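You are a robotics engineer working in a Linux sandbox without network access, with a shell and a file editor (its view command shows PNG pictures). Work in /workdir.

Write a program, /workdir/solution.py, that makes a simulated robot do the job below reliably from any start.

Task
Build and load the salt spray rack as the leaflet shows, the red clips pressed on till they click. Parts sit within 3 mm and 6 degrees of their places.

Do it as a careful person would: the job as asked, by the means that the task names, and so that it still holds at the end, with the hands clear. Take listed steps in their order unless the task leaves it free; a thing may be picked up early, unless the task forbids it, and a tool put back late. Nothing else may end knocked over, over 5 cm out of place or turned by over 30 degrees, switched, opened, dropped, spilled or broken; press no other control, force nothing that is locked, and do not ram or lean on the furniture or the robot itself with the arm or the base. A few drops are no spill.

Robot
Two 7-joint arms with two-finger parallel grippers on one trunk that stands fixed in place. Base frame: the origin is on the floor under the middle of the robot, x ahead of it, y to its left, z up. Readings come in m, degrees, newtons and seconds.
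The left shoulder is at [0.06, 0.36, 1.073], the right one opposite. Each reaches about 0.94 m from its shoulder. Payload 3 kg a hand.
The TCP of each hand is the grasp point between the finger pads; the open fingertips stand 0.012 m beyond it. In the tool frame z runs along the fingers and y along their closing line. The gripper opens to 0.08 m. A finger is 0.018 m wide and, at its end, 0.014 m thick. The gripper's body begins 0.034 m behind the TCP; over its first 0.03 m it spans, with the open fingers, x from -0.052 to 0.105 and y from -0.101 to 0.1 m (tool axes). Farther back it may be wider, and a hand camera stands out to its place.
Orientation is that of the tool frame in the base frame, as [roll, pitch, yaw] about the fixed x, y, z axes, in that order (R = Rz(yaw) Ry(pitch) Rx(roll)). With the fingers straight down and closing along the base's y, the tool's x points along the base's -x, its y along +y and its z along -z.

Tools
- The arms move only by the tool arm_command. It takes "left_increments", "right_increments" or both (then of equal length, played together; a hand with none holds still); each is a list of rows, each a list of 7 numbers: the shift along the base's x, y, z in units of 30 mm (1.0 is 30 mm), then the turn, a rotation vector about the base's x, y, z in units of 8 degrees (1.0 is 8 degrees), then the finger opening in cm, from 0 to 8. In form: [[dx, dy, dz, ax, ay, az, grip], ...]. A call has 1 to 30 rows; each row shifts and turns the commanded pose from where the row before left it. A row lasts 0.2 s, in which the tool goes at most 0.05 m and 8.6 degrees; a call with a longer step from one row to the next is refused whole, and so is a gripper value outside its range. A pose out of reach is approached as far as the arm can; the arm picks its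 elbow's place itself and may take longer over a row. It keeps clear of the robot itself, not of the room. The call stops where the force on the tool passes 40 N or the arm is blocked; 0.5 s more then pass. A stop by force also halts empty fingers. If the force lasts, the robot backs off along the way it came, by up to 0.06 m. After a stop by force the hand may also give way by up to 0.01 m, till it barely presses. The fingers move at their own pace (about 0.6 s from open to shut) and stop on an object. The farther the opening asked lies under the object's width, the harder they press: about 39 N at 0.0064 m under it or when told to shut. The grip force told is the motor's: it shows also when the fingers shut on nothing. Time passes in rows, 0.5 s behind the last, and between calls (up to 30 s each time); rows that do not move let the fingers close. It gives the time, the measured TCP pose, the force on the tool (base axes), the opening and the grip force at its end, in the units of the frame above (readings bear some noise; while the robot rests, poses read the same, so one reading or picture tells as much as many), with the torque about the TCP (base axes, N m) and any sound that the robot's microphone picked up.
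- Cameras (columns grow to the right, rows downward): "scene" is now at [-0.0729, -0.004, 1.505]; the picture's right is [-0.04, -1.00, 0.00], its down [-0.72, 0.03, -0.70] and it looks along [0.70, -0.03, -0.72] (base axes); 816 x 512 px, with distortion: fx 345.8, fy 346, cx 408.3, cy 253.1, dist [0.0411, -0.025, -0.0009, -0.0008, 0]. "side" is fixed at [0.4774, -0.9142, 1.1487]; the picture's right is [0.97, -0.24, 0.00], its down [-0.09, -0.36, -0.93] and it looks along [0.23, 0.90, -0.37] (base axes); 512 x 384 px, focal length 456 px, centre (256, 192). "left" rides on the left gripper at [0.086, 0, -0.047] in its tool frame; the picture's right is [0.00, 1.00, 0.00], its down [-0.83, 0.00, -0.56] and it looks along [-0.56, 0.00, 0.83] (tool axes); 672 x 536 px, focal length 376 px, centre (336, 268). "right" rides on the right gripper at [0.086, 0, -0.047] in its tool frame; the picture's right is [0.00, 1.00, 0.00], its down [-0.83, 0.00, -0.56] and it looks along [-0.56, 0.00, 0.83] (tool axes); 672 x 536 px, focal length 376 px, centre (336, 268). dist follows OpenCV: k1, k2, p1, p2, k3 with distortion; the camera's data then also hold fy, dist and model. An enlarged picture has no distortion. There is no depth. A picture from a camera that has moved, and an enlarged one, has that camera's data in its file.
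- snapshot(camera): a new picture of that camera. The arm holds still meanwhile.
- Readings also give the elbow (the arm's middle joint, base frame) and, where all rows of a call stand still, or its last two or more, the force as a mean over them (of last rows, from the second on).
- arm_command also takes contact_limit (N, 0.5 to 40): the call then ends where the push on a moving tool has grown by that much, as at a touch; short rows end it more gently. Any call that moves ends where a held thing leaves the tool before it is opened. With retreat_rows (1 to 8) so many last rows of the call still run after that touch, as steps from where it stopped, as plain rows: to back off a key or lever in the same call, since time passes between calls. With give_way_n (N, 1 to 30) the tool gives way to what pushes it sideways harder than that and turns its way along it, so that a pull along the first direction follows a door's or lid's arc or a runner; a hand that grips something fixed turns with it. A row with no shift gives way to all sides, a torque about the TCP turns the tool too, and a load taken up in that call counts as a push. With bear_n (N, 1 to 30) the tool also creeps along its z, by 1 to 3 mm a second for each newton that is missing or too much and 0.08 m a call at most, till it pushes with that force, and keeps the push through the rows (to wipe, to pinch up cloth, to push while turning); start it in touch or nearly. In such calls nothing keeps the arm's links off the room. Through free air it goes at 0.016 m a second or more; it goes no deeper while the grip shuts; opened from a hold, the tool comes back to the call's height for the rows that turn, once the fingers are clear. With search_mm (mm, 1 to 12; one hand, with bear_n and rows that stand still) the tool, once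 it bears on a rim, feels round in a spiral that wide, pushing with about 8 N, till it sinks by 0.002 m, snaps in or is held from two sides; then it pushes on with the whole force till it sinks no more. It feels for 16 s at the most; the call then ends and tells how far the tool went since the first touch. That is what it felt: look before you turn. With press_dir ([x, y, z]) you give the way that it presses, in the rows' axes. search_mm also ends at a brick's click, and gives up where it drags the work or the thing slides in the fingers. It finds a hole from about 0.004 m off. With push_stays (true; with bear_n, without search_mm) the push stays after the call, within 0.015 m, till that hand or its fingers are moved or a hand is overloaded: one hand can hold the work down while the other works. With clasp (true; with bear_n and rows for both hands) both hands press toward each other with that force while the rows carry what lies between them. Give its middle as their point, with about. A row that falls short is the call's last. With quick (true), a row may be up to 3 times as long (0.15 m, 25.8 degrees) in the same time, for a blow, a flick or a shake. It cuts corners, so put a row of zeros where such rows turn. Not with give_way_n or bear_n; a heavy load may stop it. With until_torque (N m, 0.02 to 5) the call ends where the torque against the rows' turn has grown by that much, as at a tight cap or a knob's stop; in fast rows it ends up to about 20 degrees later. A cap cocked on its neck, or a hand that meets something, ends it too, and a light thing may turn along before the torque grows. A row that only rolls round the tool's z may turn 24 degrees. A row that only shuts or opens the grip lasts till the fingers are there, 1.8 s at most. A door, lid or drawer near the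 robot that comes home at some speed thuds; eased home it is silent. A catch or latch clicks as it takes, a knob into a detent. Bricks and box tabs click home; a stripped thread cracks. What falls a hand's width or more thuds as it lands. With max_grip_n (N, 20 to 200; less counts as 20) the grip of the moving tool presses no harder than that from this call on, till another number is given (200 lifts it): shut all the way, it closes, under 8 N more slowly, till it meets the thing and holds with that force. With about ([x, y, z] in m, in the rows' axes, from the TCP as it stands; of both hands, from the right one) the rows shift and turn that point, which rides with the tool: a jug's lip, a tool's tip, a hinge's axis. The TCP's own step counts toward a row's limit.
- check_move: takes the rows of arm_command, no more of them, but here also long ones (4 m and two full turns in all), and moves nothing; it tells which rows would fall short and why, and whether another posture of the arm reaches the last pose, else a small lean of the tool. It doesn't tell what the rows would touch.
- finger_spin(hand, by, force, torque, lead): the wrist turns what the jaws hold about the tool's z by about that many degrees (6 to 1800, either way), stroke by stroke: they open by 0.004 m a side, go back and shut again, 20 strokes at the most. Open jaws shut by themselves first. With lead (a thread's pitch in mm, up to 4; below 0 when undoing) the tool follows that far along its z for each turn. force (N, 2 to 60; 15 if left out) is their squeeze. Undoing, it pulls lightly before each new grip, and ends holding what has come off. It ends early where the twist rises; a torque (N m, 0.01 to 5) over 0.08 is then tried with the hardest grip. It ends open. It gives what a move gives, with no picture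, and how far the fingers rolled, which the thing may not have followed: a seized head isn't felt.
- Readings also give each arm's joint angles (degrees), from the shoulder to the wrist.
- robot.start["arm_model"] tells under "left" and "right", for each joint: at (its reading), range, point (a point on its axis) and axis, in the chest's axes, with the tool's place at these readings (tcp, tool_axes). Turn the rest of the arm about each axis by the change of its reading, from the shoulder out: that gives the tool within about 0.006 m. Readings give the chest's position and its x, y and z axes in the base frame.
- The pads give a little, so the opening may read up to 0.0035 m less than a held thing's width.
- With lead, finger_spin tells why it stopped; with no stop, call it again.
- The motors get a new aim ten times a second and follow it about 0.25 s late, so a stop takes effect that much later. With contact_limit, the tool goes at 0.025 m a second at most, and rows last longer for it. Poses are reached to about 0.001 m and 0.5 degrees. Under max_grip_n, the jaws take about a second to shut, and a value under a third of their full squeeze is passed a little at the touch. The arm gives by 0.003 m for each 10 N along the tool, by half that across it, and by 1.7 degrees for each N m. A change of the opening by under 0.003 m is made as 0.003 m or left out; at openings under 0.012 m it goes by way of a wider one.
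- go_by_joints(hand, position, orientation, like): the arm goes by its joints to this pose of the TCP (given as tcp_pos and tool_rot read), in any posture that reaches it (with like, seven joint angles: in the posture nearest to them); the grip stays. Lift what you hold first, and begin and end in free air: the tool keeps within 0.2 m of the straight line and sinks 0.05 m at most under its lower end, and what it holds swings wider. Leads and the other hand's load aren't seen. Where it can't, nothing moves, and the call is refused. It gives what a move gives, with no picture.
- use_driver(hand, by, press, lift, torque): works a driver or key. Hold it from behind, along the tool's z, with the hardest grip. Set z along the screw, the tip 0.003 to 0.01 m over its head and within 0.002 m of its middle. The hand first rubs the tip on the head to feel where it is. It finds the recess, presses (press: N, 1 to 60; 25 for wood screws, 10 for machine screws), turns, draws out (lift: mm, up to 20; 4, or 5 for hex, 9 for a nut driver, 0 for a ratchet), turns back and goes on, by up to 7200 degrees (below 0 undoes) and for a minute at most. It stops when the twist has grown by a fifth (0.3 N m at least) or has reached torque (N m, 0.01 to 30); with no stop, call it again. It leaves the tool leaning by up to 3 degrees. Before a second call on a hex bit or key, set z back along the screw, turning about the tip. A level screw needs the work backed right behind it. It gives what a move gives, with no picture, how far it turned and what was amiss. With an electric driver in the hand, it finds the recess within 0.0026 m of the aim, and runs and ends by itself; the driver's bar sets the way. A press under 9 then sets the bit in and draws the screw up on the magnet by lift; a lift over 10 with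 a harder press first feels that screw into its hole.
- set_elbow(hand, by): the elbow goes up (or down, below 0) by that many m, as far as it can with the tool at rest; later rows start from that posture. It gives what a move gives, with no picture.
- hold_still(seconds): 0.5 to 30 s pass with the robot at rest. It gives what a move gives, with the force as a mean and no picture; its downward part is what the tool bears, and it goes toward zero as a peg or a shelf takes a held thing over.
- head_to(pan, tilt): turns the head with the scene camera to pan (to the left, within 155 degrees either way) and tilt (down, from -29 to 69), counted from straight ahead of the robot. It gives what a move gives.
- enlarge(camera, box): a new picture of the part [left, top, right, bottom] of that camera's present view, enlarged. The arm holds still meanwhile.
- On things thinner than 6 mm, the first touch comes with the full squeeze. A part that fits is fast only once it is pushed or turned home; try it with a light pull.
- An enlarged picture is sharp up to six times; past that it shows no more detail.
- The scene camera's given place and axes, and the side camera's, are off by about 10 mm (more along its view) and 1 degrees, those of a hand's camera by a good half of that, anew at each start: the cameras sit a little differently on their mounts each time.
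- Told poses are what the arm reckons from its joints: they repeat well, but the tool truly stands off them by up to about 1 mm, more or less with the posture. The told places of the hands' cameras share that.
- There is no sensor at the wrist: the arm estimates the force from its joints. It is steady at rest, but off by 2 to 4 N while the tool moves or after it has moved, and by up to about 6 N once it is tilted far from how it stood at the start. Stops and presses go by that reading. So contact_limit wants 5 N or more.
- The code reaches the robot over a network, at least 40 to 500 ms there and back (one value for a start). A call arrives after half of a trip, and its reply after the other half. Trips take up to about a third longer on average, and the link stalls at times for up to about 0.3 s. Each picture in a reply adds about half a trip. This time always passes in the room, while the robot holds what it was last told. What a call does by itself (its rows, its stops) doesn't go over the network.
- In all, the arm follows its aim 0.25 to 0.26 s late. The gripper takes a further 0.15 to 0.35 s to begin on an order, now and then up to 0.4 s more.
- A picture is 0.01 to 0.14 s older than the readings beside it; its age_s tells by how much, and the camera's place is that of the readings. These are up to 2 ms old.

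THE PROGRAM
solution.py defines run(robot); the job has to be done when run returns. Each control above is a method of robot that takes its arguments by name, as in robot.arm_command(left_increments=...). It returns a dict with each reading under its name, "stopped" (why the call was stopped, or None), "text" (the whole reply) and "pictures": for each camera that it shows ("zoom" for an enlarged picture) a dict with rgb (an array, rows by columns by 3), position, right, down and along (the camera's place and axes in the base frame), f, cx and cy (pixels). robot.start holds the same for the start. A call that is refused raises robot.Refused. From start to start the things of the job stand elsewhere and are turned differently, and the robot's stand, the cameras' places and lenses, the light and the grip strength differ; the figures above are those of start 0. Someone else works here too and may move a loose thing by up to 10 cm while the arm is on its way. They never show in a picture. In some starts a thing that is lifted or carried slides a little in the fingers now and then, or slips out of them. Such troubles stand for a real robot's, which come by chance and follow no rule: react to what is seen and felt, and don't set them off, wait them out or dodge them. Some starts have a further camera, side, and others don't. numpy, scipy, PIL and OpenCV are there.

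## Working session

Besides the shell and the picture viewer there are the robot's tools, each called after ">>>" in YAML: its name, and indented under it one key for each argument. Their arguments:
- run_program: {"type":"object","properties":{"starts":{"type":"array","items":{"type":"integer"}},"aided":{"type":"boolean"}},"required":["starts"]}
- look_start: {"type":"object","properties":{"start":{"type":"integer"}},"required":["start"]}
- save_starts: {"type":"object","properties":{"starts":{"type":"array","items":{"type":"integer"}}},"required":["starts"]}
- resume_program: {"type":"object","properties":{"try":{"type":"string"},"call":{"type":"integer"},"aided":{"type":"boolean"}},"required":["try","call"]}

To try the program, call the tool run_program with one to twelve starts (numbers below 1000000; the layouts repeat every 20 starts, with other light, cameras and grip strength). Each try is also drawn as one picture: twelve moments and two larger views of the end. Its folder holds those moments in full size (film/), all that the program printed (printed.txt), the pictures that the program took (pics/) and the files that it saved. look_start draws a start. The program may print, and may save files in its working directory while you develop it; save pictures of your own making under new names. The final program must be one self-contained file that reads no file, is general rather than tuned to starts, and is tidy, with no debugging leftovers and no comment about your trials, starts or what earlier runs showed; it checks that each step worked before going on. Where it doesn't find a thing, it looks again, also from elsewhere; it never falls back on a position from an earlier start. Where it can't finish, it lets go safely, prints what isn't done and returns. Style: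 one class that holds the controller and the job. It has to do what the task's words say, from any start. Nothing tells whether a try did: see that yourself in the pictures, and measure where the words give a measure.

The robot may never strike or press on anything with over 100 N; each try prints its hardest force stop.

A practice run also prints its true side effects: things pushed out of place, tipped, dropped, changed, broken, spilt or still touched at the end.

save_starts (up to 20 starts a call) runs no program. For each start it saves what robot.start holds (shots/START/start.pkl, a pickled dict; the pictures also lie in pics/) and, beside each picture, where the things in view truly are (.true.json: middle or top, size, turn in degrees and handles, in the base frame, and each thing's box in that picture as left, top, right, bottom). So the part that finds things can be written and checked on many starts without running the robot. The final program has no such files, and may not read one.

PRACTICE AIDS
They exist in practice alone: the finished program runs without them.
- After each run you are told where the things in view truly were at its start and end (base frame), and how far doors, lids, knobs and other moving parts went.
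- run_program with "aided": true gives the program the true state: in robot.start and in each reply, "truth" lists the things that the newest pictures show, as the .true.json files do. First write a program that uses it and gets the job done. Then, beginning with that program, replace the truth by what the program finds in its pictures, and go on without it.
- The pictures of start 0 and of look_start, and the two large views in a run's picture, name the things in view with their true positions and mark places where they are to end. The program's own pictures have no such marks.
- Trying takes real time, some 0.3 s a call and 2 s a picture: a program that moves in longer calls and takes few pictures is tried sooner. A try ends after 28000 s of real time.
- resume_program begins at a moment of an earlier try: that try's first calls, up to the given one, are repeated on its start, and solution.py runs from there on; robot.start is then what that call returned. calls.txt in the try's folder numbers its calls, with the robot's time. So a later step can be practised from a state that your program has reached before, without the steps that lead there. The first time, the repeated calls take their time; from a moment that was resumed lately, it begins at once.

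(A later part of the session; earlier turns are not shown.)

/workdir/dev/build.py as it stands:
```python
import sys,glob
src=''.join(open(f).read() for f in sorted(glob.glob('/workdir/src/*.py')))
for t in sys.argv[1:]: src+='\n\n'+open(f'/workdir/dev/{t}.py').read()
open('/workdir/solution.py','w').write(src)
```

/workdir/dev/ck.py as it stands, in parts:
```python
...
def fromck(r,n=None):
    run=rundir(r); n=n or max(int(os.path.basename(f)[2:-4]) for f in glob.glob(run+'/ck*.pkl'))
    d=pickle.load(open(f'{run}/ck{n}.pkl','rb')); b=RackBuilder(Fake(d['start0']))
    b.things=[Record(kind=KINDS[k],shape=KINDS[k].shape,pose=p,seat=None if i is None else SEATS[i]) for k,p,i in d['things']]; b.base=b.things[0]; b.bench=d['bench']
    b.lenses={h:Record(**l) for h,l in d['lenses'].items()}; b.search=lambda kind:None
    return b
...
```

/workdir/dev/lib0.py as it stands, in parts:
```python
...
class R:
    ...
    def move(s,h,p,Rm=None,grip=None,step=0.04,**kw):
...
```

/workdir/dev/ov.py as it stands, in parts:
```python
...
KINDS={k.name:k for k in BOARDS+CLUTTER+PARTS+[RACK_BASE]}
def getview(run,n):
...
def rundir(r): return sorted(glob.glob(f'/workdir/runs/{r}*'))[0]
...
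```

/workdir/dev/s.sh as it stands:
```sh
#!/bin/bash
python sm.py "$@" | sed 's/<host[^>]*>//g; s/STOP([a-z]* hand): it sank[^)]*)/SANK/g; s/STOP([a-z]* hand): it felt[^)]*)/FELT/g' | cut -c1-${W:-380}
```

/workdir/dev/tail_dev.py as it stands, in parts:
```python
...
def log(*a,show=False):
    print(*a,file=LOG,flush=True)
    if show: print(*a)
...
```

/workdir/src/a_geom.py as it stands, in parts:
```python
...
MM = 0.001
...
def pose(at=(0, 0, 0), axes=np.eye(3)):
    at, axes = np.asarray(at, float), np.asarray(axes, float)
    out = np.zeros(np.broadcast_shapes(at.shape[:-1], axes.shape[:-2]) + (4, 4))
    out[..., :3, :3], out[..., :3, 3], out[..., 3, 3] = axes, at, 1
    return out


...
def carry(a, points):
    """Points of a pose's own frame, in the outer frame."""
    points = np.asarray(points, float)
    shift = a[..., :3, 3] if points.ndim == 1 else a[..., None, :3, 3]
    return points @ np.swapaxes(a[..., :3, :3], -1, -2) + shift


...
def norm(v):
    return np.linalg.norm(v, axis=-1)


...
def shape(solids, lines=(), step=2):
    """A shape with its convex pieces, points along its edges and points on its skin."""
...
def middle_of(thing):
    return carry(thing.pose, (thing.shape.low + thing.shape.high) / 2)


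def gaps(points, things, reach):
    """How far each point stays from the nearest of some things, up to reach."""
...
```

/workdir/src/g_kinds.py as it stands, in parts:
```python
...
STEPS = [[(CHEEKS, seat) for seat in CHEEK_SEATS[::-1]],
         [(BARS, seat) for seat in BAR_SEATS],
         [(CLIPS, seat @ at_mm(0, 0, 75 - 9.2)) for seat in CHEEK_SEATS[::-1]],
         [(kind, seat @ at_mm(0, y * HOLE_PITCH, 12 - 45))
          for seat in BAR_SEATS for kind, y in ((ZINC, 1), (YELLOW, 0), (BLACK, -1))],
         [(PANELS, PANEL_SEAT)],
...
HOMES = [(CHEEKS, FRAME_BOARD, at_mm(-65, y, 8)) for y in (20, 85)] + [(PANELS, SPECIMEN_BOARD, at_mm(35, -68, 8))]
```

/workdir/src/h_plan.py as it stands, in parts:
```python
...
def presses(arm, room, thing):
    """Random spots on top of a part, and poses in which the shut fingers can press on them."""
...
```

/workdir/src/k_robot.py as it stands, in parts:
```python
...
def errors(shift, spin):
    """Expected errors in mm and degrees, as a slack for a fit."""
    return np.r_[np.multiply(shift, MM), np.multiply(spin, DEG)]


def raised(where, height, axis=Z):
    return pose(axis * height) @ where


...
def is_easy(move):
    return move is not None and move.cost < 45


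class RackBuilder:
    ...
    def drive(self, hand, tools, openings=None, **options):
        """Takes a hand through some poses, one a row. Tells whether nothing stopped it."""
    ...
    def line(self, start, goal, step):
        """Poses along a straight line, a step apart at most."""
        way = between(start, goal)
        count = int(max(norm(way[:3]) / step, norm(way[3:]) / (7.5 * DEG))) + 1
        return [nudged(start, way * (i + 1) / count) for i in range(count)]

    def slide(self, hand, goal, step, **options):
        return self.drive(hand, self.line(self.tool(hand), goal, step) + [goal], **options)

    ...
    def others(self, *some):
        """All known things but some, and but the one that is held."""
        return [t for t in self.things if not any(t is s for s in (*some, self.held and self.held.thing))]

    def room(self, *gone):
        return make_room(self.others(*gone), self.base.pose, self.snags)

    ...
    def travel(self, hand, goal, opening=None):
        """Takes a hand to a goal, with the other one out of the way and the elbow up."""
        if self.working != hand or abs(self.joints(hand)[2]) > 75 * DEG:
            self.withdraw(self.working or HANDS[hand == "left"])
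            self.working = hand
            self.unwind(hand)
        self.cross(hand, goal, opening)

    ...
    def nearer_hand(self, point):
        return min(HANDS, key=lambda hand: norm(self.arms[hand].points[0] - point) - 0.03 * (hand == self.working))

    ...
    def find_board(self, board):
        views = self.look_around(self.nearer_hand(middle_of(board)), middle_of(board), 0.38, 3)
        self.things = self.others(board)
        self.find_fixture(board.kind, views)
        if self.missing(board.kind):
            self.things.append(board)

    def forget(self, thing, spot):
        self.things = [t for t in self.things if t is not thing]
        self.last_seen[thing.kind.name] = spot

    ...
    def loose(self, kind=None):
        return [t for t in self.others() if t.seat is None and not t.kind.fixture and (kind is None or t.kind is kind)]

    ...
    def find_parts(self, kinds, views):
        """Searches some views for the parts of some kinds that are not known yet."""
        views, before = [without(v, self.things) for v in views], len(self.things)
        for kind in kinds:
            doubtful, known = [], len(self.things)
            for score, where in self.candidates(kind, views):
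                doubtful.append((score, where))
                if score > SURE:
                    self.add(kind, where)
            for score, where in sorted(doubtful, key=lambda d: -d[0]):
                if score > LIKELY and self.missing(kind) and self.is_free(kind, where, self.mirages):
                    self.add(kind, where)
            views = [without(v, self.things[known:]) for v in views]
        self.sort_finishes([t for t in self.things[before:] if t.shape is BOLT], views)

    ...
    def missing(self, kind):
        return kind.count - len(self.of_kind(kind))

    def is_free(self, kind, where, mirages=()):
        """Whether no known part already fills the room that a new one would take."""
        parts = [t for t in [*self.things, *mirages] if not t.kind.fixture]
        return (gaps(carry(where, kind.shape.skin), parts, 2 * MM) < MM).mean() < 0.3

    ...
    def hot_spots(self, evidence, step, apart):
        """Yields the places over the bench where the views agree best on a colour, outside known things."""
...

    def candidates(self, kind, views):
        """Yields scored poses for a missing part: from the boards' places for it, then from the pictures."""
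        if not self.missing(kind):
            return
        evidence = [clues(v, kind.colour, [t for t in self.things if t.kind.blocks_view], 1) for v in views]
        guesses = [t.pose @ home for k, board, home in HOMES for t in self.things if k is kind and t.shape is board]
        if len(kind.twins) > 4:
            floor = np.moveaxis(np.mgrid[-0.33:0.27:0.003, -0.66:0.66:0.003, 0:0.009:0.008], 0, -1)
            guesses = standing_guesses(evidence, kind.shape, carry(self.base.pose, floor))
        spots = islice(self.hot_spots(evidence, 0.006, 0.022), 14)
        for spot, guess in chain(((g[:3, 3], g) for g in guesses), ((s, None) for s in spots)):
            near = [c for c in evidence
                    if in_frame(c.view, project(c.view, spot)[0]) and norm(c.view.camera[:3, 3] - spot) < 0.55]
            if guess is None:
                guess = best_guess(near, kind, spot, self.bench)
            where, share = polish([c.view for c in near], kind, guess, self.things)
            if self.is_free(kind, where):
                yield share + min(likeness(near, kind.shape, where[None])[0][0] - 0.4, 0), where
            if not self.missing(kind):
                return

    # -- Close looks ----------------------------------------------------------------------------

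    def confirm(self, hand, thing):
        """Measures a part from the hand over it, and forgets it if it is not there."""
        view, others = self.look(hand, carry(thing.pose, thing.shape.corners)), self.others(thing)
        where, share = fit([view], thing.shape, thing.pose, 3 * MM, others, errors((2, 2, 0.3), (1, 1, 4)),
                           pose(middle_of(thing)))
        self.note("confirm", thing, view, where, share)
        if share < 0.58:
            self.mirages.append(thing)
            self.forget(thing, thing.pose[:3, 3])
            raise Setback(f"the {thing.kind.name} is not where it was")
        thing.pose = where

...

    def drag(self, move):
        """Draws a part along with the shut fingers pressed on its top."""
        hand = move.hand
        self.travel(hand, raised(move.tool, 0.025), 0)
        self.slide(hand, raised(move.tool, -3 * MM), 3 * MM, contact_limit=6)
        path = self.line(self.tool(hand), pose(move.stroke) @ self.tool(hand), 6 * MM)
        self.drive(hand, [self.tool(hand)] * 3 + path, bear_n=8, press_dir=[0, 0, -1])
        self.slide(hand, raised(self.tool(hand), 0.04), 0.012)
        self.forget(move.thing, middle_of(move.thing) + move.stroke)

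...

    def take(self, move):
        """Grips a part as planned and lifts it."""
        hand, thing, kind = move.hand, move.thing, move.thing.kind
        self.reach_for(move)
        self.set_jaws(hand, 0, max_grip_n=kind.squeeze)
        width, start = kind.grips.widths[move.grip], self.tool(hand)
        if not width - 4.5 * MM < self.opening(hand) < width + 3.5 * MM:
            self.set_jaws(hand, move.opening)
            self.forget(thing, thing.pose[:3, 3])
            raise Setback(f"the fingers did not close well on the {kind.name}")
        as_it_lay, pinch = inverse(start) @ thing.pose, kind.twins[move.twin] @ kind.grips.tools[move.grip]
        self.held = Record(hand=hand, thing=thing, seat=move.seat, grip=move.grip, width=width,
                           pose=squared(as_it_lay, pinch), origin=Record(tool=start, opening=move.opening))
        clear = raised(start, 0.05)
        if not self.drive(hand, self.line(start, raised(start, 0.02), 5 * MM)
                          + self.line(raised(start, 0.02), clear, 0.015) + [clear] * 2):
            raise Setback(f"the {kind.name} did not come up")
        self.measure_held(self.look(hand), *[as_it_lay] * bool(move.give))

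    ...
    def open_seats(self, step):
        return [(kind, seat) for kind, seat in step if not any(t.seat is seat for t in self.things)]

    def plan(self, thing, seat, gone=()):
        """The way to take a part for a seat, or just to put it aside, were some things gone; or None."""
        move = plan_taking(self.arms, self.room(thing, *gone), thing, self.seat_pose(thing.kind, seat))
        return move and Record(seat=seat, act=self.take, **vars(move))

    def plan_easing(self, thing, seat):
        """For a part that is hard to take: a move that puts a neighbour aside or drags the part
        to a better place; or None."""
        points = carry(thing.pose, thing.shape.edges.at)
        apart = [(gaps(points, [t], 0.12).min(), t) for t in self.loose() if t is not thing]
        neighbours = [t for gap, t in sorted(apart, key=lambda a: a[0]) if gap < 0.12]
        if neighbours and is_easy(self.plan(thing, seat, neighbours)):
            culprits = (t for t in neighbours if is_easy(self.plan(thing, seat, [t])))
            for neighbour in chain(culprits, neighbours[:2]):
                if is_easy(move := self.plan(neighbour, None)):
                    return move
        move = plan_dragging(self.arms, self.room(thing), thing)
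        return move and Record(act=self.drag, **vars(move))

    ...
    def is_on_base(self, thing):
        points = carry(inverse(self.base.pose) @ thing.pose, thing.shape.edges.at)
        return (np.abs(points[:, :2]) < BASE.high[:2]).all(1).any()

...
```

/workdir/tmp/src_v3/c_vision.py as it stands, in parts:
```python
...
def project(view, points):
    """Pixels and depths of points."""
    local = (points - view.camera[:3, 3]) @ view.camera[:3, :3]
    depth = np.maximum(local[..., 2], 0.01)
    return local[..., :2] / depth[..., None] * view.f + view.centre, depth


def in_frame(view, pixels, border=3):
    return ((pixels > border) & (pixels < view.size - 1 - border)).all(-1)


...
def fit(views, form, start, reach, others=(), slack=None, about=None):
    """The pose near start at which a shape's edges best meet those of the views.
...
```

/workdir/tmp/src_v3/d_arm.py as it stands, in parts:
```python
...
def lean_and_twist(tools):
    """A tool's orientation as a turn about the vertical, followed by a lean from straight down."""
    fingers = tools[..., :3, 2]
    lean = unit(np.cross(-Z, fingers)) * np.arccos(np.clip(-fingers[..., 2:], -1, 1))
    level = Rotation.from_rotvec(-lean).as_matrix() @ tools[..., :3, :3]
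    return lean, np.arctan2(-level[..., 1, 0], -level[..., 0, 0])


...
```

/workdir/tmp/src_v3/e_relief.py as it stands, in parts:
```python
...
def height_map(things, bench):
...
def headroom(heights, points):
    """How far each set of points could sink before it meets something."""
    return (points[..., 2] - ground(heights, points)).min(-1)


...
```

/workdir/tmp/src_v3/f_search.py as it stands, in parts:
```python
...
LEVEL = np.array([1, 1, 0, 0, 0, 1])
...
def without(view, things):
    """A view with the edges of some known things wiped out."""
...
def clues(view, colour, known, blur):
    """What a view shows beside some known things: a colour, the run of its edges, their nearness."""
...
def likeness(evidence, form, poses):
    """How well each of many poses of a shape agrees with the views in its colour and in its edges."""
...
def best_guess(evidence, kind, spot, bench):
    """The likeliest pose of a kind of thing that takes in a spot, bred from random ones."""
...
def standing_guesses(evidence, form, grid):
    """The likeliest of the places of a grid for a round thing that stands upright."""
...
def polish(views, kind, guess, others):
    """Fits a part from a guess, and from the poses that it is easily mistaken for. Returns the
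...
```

View /workdir/tmp/a.png

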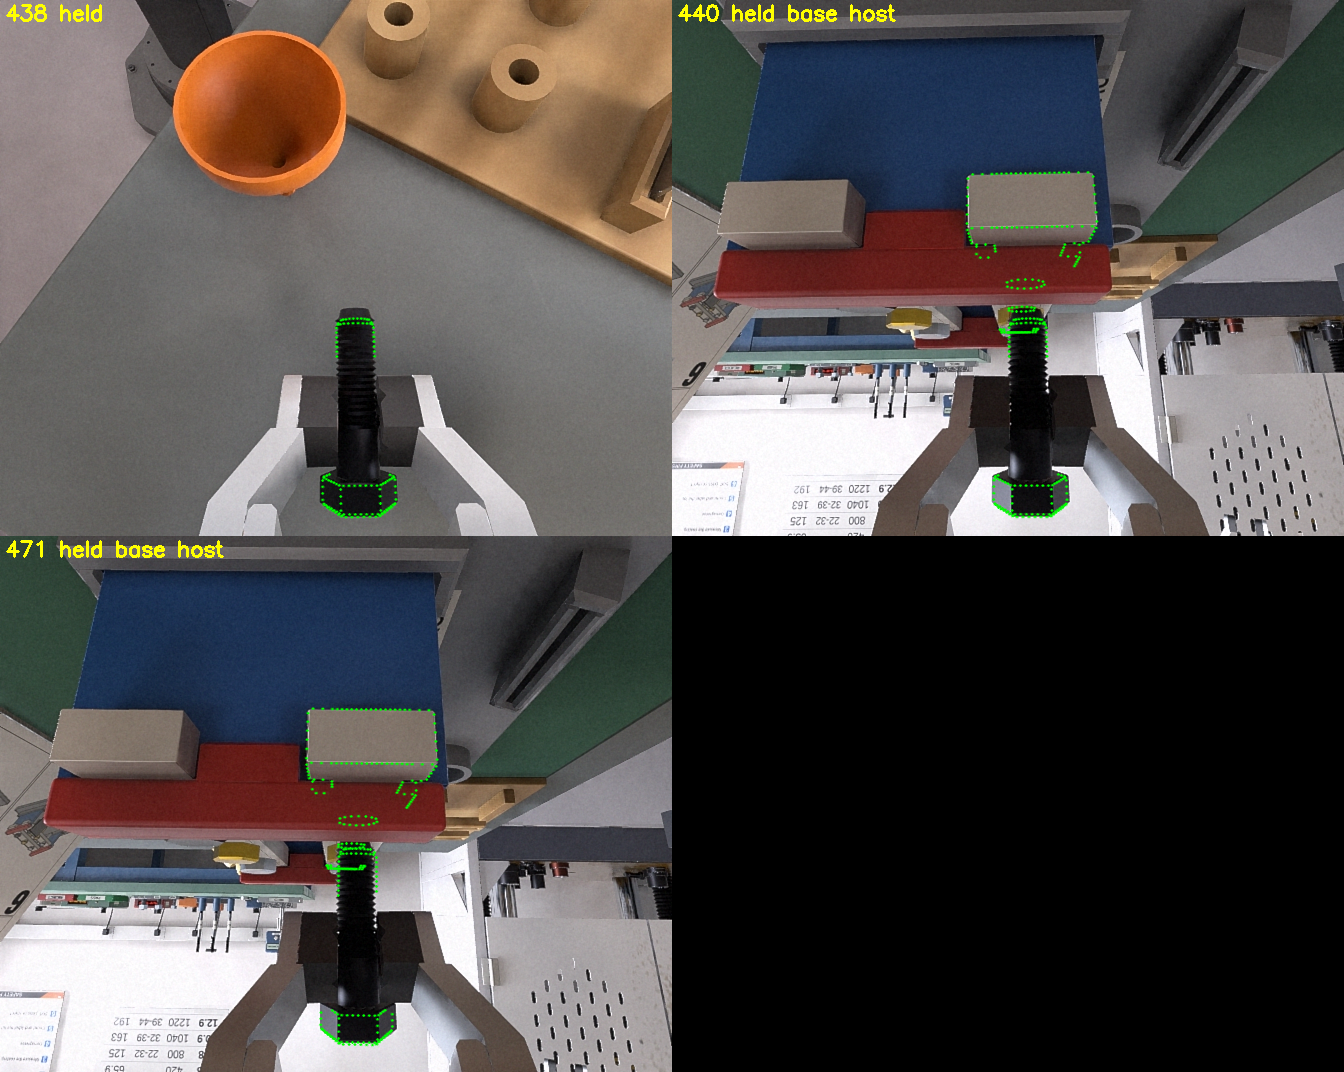

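```bash
cd /workdir; cp -r src tmp/src_v4; cat > dev/t25.py <<'EOF'
"""t25.py RUN ck kind n... : candidates for a kind in logged views"""
from ck import *
import time
r,ck,name=sys.argv[1:4]; b=fromck(r,int(ck)); run=rundir(r)
views=[getview(run,int(n))[0] for n in sys.argv[4:]]
kind=KINDS[name]; b.things=[t for t in b.things if t.kind is not kind or t.seat is not None]
views=[without(v,b.things) for v in views]; t0=time.time()
for score,where in b.candidates(kind,views):
    print('%.2f'%score,np.round(carry(where,(kind.shape.low+kind.shape.high)/2),3),np.round(where[:3,2],2),'%.0fs'%(time.time()-t0))
EOF
python - <<'EOF'
import re
p='/workdir/src/k_robot.py'; s=open(p).read()
old=s[s.index('    def candidates(self, kind, views):'):s.index('    # -- Close looks')]
new='''    def candidates(self, kind, views, masks):
        """Yields scored poses for a missing part: from the boards' places for it, then from the
        pictures, outside some masking things."""
        if not self.missing(kind):
            return
        evidence, heights = [clues(v, kind.colour, masks, 1) for v in views], height_map(self.others(), self.bench)
        guesses = [t.pose @ home for k, board, home in HOMES for t in self.things if k is kind and t.shape is board]
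        if len(kind.twins) > 4:
            floor = np.moveaxis(np.mgrid[-0.33:0.27:0.003, -0.66:0.66:0.003, 0:0.009:0.008], 0, -1)
            guesses = standing_guesses(evidence, kind.shape, carry(self.base.pose, floor))
        spots = islice(self.hot_spots(evidence, 0.006, 0.022), 14)
        for spot, guess in chain(((g[:3, 3], g) for g in guesses), ((s, None) for s in spots)):
            near = [c for c in evidence
                    if in_frame(c.view, project(c.view, spot)[0]) and norm(c.view.camera[:3, 3] - spot) < 0.55]
            if guess is None:
                guess = best_guess(near, kind, spot, self.bench)
            where, share = polish([c.view for c in near], kind, guess, self.things)
            afloat = headroom(heights, carry(where, kind.shape.edges.at)) > 0.02
            if self.is_free(kind, where):
                yield share + min(likeness(near, kind.shape, where[None])[0][0] - 0.4, 0) - 0.15 * afloat, where
            if not self.missing(kind):
                return

'''
s=s.replace(old,new); open(p,'w').write(s)
EOF
cd dev; sed -i 's/b.candidates(kind,views)/b.candidates(kind,views,[t for t in b.things if t.kind.blocks_view and (t.kind.fixture or os.environ.get("M"))])/' t25.py; cat p1.py | head -12; M=1 OMP_NUM_THREADS=1 python t25.py 021_start65 549 collector 551 553 555 > /tmp/o1 & OMP_NUM_THREADS=1 python t25.py 021_start65 549 collector 551 553 555; wait; echo masked; cat /tmp/o1
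```

```text
from off import *
def light(st):
    d=pickle.load(open(f'/workdir/shots/{st}/start.pkl','rb'))
    b=RackBuilder(Fake(d)); restore(b,st); b.bench=b.base.pose[2,3]
    H=height_map([t for t in b.things if t.kind.fixture],b.bench)
    for t in b.things:
        if not t.kind.fixture: t.pose=settled(t.kind,t.pose,H)
    return b
def desc(p):
    return 'c%.0f l%.0f%s%s'%(p.cost,norm(lean_and_twist(p.tool)[0])/DEG,' give%s'%p.give if p.give else '',' lift%.0f'%(p.lift*1000) if p.lift>0.001 else '')
def fmt(d): return '%s %s'%(np.round(d[:2]*1000),np.round(d[5]/DEG))
def rel(b,p): return '(%d,%d)'%tuple(np.round(carry(inverse(b.base.pose),p)[:2]*1000))
0.00 [0.804 0.129 0.77 ] [0. 0. 1.] 0s
0.14 [0.792 0.011 0.781] [-0.04 -0.03  1.  ] 0s
0.21 [ 0.766 -0.001  0.773] [-0.32 -0.29 -0.9 ] 0s
0.17 [ 0.796 -0.017  0.779] [-0.09 -0.11  0.99] 1s
0.63 [ 0.768 -0.028  0.838] [-0.01  1.    0.01] 1s
0.33 [ 0.779 -0.024  0.819] [0.99 0.1  0.03] 1s
0.34 [ 0.783 -0.048  0.815] [ 0.64 -0.77  0.06] 1s
0.49 [ 0.773 -0.023  0.809] [ 0.96  0.18 -0.21] 1s
-0.40 [ 0.442 -0.358  0.762] [-0.95  0.21  0.23] 2s
0.35 [0.777 0.048 0.756] [ 0.01 -1.    0.04] 2s
0.33 [ 0.771 -0.028  0.836] [ 0.08  0.93 -0.37] 2s
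-0.04 [0.734 0.133 0.76 ] [-0.23 -0.96  0.14] 2s
0.00 [0.805 0.134 0.759] [-0.06 -0.99  0.13] 2s
-0.40 [ 0.61  -0.452  0.755] [-0.98  0.2   0.  ] 2s
-0.08 [0.801 0.187 0.763] [ 0.22 -0.93  0.29] 2s
0.24 [ 0.474 -0.289  0.767] [ 0.04 -1.    0.05] 2s
0.19 [0.729 0.185 0.756] [-0.63 -0.78  0.01] 2s
-0.09 [0.865 0.055 0.759] [-0.12  0.99  0.12] 3s
masked
0.08 [ 0.767 -0.042  0.778] [-0.15 -0.2  -0.97] 0s
0.16 [ 0.776 -0.017  0.777] [-0.14 -0.07  0.99] 0s
-0.40 [ 0.457 -0.328  0.776] [0. 0. 1.] 0s
-0.40 [ 0.445 -0.343  0.768] [0. 0. 1.] 0s
-0.40 [ 0.452 -0.355  0.769] [0. 0. 1.] 1s
-0.40 [ 0.631 -0.457  0.831] [ 0.55 -0.84  0.05] 1s
0.36 [ 0.761 -0.042  0.821] [-0.    1.   -0.01] 1s
0.12 [ 0.494 -0.266  0.781] [ 0.04 -1.    0.05] 1s
-0.40 [ 0.58  -0.64   0.762] [-0.95  0.21  0.23] 1s
-0.40 [ 0.455 -0.351  0.764] [ 0.63 -0.78  0.  ] 1s
-0.40 [ 0.591 -0.569  0.769] [0. 0. 1.] 1s
-0.55 [ 0.566 -0.607  0.819] [-0.75 -0.66  0.  ] 1s
-0.55 [ 0.603 -0.514  0.811] [0. 0. 1.] 1s
-0.40 [ 0.55  -0.608  0.755] [-0.98  0.2   0.  ] 1s
-0.40 [ 0.64  -0.491  0.769] [ 0. -0.  1.] 1s
0.30 [ 0.503 -0.257  0.787] [ 0.57 -0.69  0.44] 1s
-0.18 [0.667 0.089 0.862] [-0.52  0.79 -0.33] 1s
-0.40 [ 0.501 -0.496  0.755] [ 0.32 -0.95  0.  ] 1s
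```

```bash
cd /workdir; python - <<'EOF'
p='/workdir/src/k_robot.py'; s=open(p).read()
s=s.replace('''            doubtful, known = [], len(self.things)
            for score, where in self.candidates(kind, views):
''','''            doubtful, known = [], len(self.things)
            masks = [t for t in self.things if t.kind.blocks_view]
            for score, where in chain(self.candidates(kind, views, masks),
                                      self.candidates(kind, views, [t for t in masks if t.kind.fixture])):
''')
old=s[s.index('    def drag(self, move):'):s.index('    def take(self, move):')]
new='''    def stroke(self, hand, tool, shift):
        """Presses the shut fingers down at a pose under the hand, and draws them along."""
        self.slide(hand, raised(tool, -3 * MM), 3 * MM, contact_limit=6)
        path = self.line(self.tool(hand), pose(shift) @ self.tool(hand), 6 * MM)
        self.drive(hand, [self.tool(hand)] * 3 + path, bear_n=8, press_dir=[0, 0, -1])
        self.slide(hand, raised(self.tool(hand), 0.04), 0.012)

    def drag(self, move):
        """Draws a part along the bench as planned."""
        self.travel(move.hand, raised(move.tool, 0.04), 0)
        self.confirm(move.hand, move.thing, 0.4)
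        self.stroke(move.hand, move.tool, move.stroke)
        self.forget(move.thing, middle_of(move.thing) + move.stroke)

    def put_right(self, board):
        """Draws a board back to where it stood, if it has been pushed well away from there."""
        middle = middle_of(board)
        shift, hand = (self.homes[board.kind.name] - middle) * (1, 1, 0), self.nearer_hand(middle)
        if norm(shift) > 0.03:
            spots, tools = presses(self.arms[hand], self.room(board), board)
            if len(spots):
                tool = tools[np.argmin(100 * norm(spots - middle) + 5 * norm(lean_and_twist(tools)[0]))]
                self.travel(hand, raised(tool, 0.025), 0)
                self.stroke(hand, tool, shift)
                self.find_board(board)

'''
s=s.replace(old,new)
s=s.replace('''    def confirm(self, hand, thing):
        """Measures a part from the hand over it, and forgets it if it is not there."""''','''    def confirm(self, hand, thing, least=0.58):
        """Measures a part from the hand over it, and forgets it if too few of its edges show."""''')
s=s.replace("        if share < 0.58:\n            self.mirages","        if share < least:\n            self.mirages")
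open(p,'w').write(s)
EOF
echo '{}' > tmp/cfg.json; python dev/build.py tail_dev; python -c "import solution" 2>&1 | tail -1; rm -f log.txt; cd dev; W=300 ./s.sh 021_start66 | tail -22
```

```text
#268 l clip c22.9 l30 (0.715,0.439) | park l60 (0.661,0.41) DROPPED clip [0.697 0.427 0.866] op 0.0 SETBACK #278 test drop
#279 l clip c22.5 l30 (0.707,0.427) | park l60 (0.661,0.409) DROPPED clip [0.663 0.408 0.881] op 0.0 SETBACK #295 test drop
#316 l clip c27.9 l41 g-8 (0.663,0.132) <held 0.91 0.7mm 7deg> | park l51 (0.711,0.43)
#342 r zinc bolt c6.7 l35 (0.68,-0.381) | seat l35 DROPPED zinc bolt [ 0.834 -0.046  0.903] op 0.0 SETBACK #354 test drop
#355 r zinc bolt c7.5 l35 (0.689,-0.311) | seat l35 <base 0.81 2.0mm 0deg>
#389 r black bolt c3.3 l25 (0.706,-0.229) <confirm 0.87 2.5mm 1deg> | seat l27 DROPPED black bolt [ 0.765 -0.185  0.875] op 0.0 SETBACK #399 test drop
#400 <recheck funnel share 0.57> <recheck zinc bolt share 0.19> <recheck funnel share 0.51> <recheck funnel share 0.59> r black bolt c3.6 l20 (0.627,-0.403) | seat l20
#481 <recheck funnel share 0.56> r yellow bolt c2.3 l10 (0.759,-0.401) | seat l11 DROPPED yellow bolt [ 0.789 -0.347  0.891] op 0.0 SETBACK #500 test drop
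#501 <recheck funnel share 0.13> <recheck zinc bolt share 0.00> r black bolt c3.7 l5 (0.764,-0.185) | seat l6
#562 l zinc bolt c13.4 l51 (0.566,-0.049) <confirm 0.23 2.7mm 2deg> SETBACK #566 the zinc bolt is not where it was
#567 <recheck funnel share 0.49> l zinc bolt c14.8 l39 (0.477,0.45) <confirm 0.09 3.2mm 1deg> SETBACK #605 the zinc bolt is not where it was
#606 <recheck funnel share 0.52> DRAG r yellow bolt cost 13 [ 0.848 -0.299  0.776] [ -2. -22.   0.] l17
#634 <recheck panel share 0.48> <recheck funnel share 0.23> DRAG r yellow bolt cost 12 [ 0.866 -0.285  0.775] [-12. -18.   0.] l16
#645 <recheck panel share 0.40> r funnel c16.7 l28 (0.913,-0.315) | park l23 (0.773,-0.217) DROPPED funnel [ 0.796 -0.233  0.842] op 0.0 SETBACK #661 test drop
#679 r funnel c9.8 l14 (0.769,-0.461) <confirm 0.73 4.1mm 0deg> <held 0.82 2.4mm 4deg> | park l8 (0.781,-0.198)
#690 r funnel c9.0 l3 (0.781,-0.198) <confirm 0.61 3.8mm 0deg> <held 0.77 11.7mm 8deg> | park l5 (0.758,-0.432) <held 0.74 2.3mm 5deg> SETBACK #698 the funnel slid in the fingers | park l1 (0.767,-0.462) DROPPED funnel [ 0.764 -0.452  0.851] op 0.0 SETBACK #703 test drop
#721 r funnel c9.8 l3 (0.778,-0.224) <confirm 0.73 4.1mm 1deg> | park l5 (0.759,-0.487)
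#732 DRAG r yellow bolt cost 11 [ 0.842 -0.322  0.776] [ -1. -22.   0.] l18
#753 l yellow bolt c13.9 l46 (0.637,0.057) | seat l38 DROPPED yellow bolt [0.663 0.048 0.835] op 0.0 SETBACK #766 test drop
#767 DRAG r yellow bolt cost 6 [0.687 0.021 0.768] [-19.  -8.   0.] l22
#779 r yellow bolt c14.9 l46 (0.658,0.022) <held 0.74 6.0mm 4deg> | seat l44 THUD DROPPED yellow bolt [0.746 0.001 0.877] op 0.0 SETBACK #796 test drop
#797 STUCK no zinc bolt can be found and taken seated 10 of 15, calls 806, sim 2324 s, real 2752 s
```

```bash
cd /workdir/dev; grep -n "funnel" ../runs/021_start66/log.txt | sed -n '8,60p' | cut -c1-140 | grep -v recheck; OMP_NUM_THREADS=1 python ov.py 021_start66 680 691 722 695
```

```text
961:TAKE right funnel cost 16.7 lean 28 give 0 lift 3.1 open 80 at [ 0.913 -0.315  0.774]
964:   confirm funnel share 0.95 moved [ 0.5 -0.5 -0.1] [-0.2 -0.1  0.2]
969:   held funnel share 0.87 moved [ 0.  -0.3  0.1] [-0.2  0.4  1.4]
975:DROPPED funnel [ 0.796 -0.233  0.842] op 0.0
986:TAKE right funnel cost 10.5 lean 10 give 0 lift 0.0 open 64 at [ 0.784 -0.221  0.78 ]
989:   confirm funnel share 0.93 moved [-0.1 -0.4  0.2] [-0.5  0.   0.3]
994:   held funnel share 0.85 moved [ 0.  -0.1 -0.6] [-1.1 -0.7 -0. ]
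998:   held funnel share 0.86 moved [ 0.1  0.1 -0.3] [-0.2  0.4  0.1]
1003:TAKE right funnel cost 9.8 lean 14 give 0 lift 0.0 open 68 at [ 0.769 -0.461  0.768]
1006:   confirm funnel share 0.73 moved [ 4.1 -0.2 -0.1] [-0.3 -0.1 -3.6]
1011:   held funnel share 0.82 moved [1.  0.4 2.2] [ 3.5 -2.7 -1.2]
1015:   held funnel share 0.81 moved [-0.1  0.1  0.3] [-0.2 -0.1 -0.2]
1020:TAKE right funnel cost 9.0 lean 3 give 0 lift 0.0 open 64 at [ 0.781 -0.198  0.778]
1023:   confirm funnel share 0.61 moved [ 2.8  2.6 -0. ] [-0.  -0.  -1.6]
1028:   held funnel share 0.77 moved [ -0.8   2.5 -11.4] [7.  3.5 0.6]
1032:   held funnel share 0.74 moved [ 2.   1.1 -0.5] [ 2.2 -4.1  0.2]
1033:SETBACK #698 the funnel slid in the fingers
1040:DROPPED funnel [ 0.764 -0.452  0.851] op 0.0
1051:TAKE right funnel cost 11.6 lean 16 give 0 lift 0.0 open 73 at [ 0.845 -0.405  0.772]
1054:   confirm funnel share 0.93 moved [-0.6  0.  -0. ] [-0.4 -0.1 -0. ]
1059:   held funnel share 0.87 moved [ 0.   0.1 -0.5] [-0.8  0.   0.3]
1063:   held funnel share 0.87 moved [-0.1 -0.1 -0.4] [-0.7 -0.2  0.4]
1068:TAKE right funnel cost 9.8 lean 3 give 0 lift 0.0 open 64 at [ 0.778 -0.224  0.778]
1071:   confirm funnel share 0.73 moved [-4.   0.9 -0.1] [ 0.5  0.1 -0.3]
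1076:   held funnel share 0.86 moved [0.8 0.7 1. ] [ 1.9 -0.6 -1.1]
1080:   held funnel share 0.78 moved [-0.1 -0.3 -0.3] [-0.2  0.8 -0.4]
```

View /workdir/tmp/a.png

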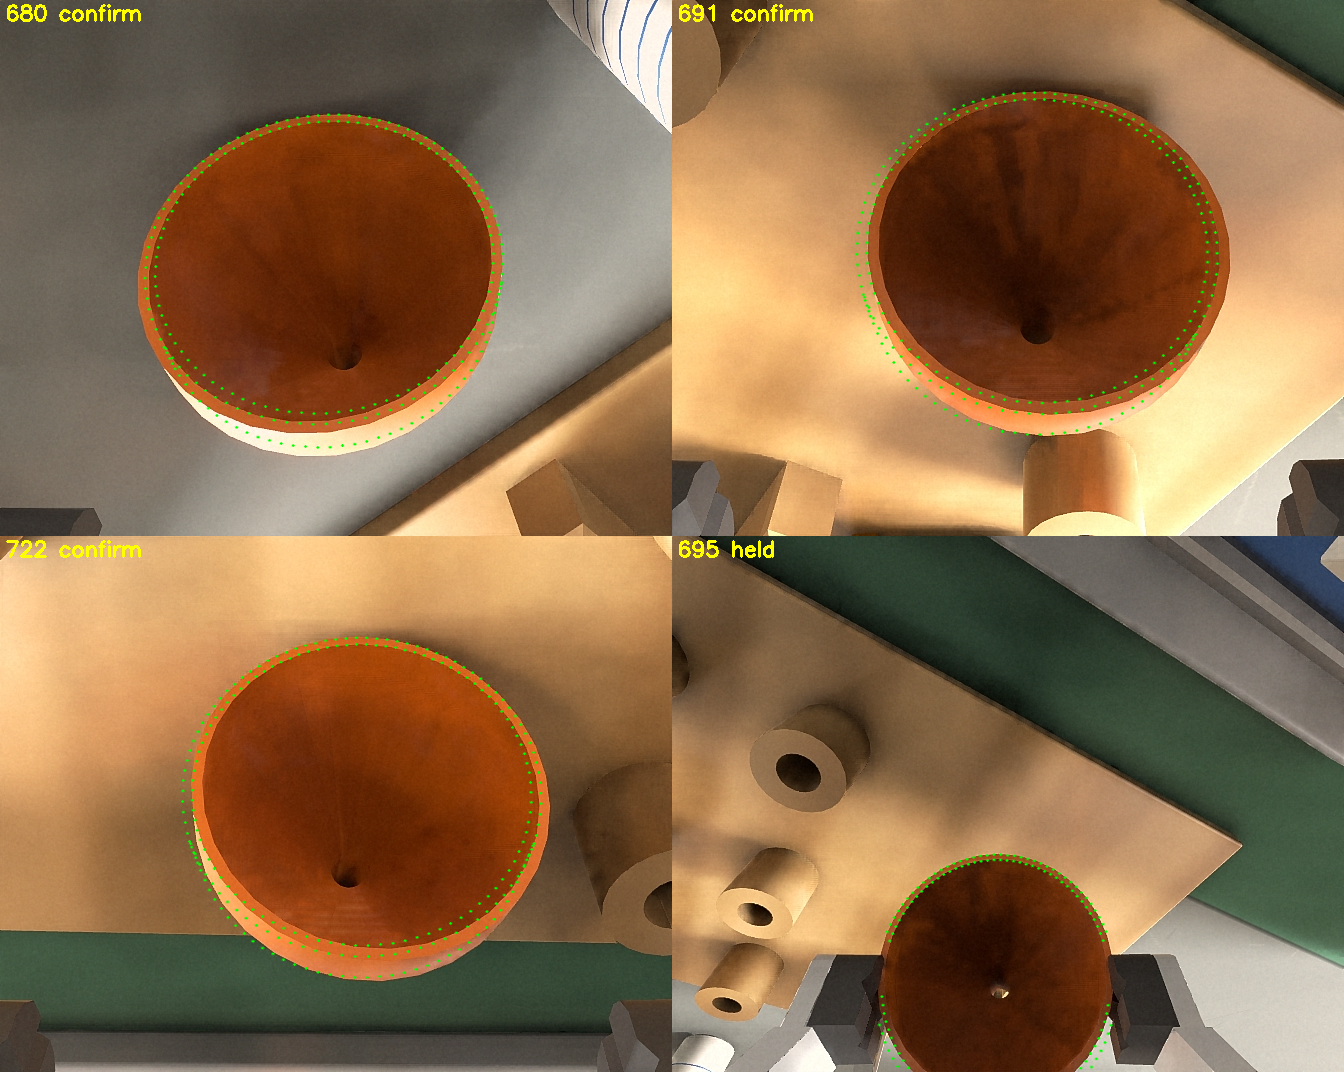

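```bash
cd /workdir/dev; cat > t26.py <<'EOF'
from ck import *
for n in sys.argv[2:]:
    b=fromck(sys.argv[1],int(n)); print('ck',n,'base',np.round(b.base.pose[:3,3],3))
    for t in b.loose(): print('  ',t.kind.name,np.round(middle_of(t),3),np.round(t.pose[:3,2],2),'onbase' if b.is_on_base(t) else '')
    step=[s for s in STEPS if b.open_seats(s)][0]
    for kind,seat in b.open_seats(step):
        for t in b.loose(kind):
            m=b.plan(t,seat); print('  plan',kind.name,np.round(middle_of(t),3),m and round(m.cost,1))
            if not is_easy(m):
                for o in b.loose():
                    if o is not t and gaps(carry(t.pose,t.shape.edges.at),[o],0.12).min()<0.12:
                        m=b.plan(t,seat,[o]); print('     without',o.kind.name,m and round(m.cost,1))
EOF
OMP_NUM_THREADS=1 python t26.py 021_start66 679 690 2>&1 | tail -40
```

```text
ck 679 base [0.791 0.001 0.74 ]
   collector [ 0.7   -0.461  0.769] [-0. -0.  1.] 
   zinc bolt [ 0.762 -0.042  0.749] [-0.02  0.98 -0.19] onbase
   panel [ 0.784 -0.335  0.783] [ 0.02 -0.    1.  ] 
   yellow bolt [ 0.828 -0.313  0.756] [-0.87 -0.49  0.07] 
   funnel [ 0.78  -0.439  0.755] [-0.45 -0.8   0.39] 
  plan zinc bolt [ 0.762 -0.042  0.749] None
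  plan yellow bolt [ 0.828 -0.313  0.756] None
     without panel 32.7
     without funnel None
ck 690 base [0.791 0.001 0.74 ]
   collector [ 0.7   -0.461  0.769] [-0. -0.  1.] 
   zinc bolt [ 0.762 -0.042  0.749] [-0.02  0.98 -0.19] onbase
   panel [ 0.784 -0.335  0.783] [ 0.02 -0.    1.  ] 
   yellow bolt [ 0.828 -0.313  0.756] [-0.87 -0.49  0.07] 
   funnel [ 0.793 -0.219  0.764] [-0.47  0.79  0.39] 
  plan zinc bolt [ 0.762 -0.042  0.749] None
     without funnel None
  plan yellow bolt [ 0.828 -0.313  0.756] None
     without panel None
     without funnel None
```

```bash
cd /workdir; python - <<'EOF'
p='/workdir/src/k_robot.py'; s=open(p).read()
s=s.replace('''            culprits = (t for t in neighbours if is_easy(self.plan(thing, seat, [t])))
            for neighbour in chain(culprits, neighbours[:2]):
''','''            culprits = [t for t in neighbours if is_easy(self.plan(thing, seat, [t]))]
            for neighbour in culprits or neighbours[:2]:
''')
old='''        where, share = fit([view], thing.shape, thing.pose, 3 * MM, others, errors((2, 2, 0.3), (1, 1, 4)),
                           pose(middle_of(thing)))
'''
new='''        slack, about = errors((2, 2, 0.3), (1, 1, 4)), pose(middle_of(thing))
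        where, share = fit([view], thing.shape, thing.pose, 3 * MM, others, slack, about)
        if share < 0.8:
            wider = fit([view], thing.shape, where, 6 * MM, others, slack * (1 + LEVEL), about)
            where, share = wider if wider[1] > max(share + 0.1, 0.75) else (where, share)
'''
assert old in s; s=s.replace(old,new)
open(p,'w').write(s)
EOF
cat > dev/t27.py <<'EOF'
"""replay confirm on logged views with low share"""
from ck import *
import re
for run in sorted(glob.glob('/workdir/runs/0[12][6-9]_*')+glob.glob('/workdir/runs/02[01]_*')):
    L=open(run+'/log.txt').read().split('\n')
    for i,l in enumerate(L):
        m=re.match(r'   confirm (.*) share ([\d.]+)',l)
        if m and float(m[2])<0.8:
            n=int(re.match(r' +#(\d+)',L[i-1])[1]); v,d,things,fits=getview(run,n); w=fits[0][2]
            t=min([t for t in things if t.kind.name==m[1]],key=lambda t:norm(t.pose[:3,3]-w[:3,3])); others=[o for o in things if o is not t]
            slack,about=errors((2,2,0.3),(1,1,4)),pose(middle_of(t))
            w2,s2=fit([v],t.shape,w,6*MM,others,slack*(1+LEVEL),about); c=(t.shape.low+t.shape.high)/2
            print(os.path.basename(run),n,m[1],m[2],'-> %.2f'%s2,'%.1fmm'%(1000*norm(carry(w2,c)-carry(w,c))),'TAKEN' if s2>max(float(m[2])+0.1,0.75) else '')
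EOF
cd dev; OMP_NUM_THREADS=1 python t27.py | awk '/TAKEN/{print} !/TAKEN/{n++} END{print n, "unchanged"}'
```

```text
021_start66 681 funnel 0.73 -> 0.94 1.2mm TAKEN
021_start66 692 funnel 0.61 -> 0.93 1.4mm TAKEN
021_start66 723 funnel 0.73 -> 0.94 1.5mm TAKEN
15 unchanged
```

```bash
cd /workdir; echo '{}' > tmp/cfg.json; python dev/build.py tail_dev; python -m pyflakes solution.py 2>/dev/null | head
```

```text
(no output)
```

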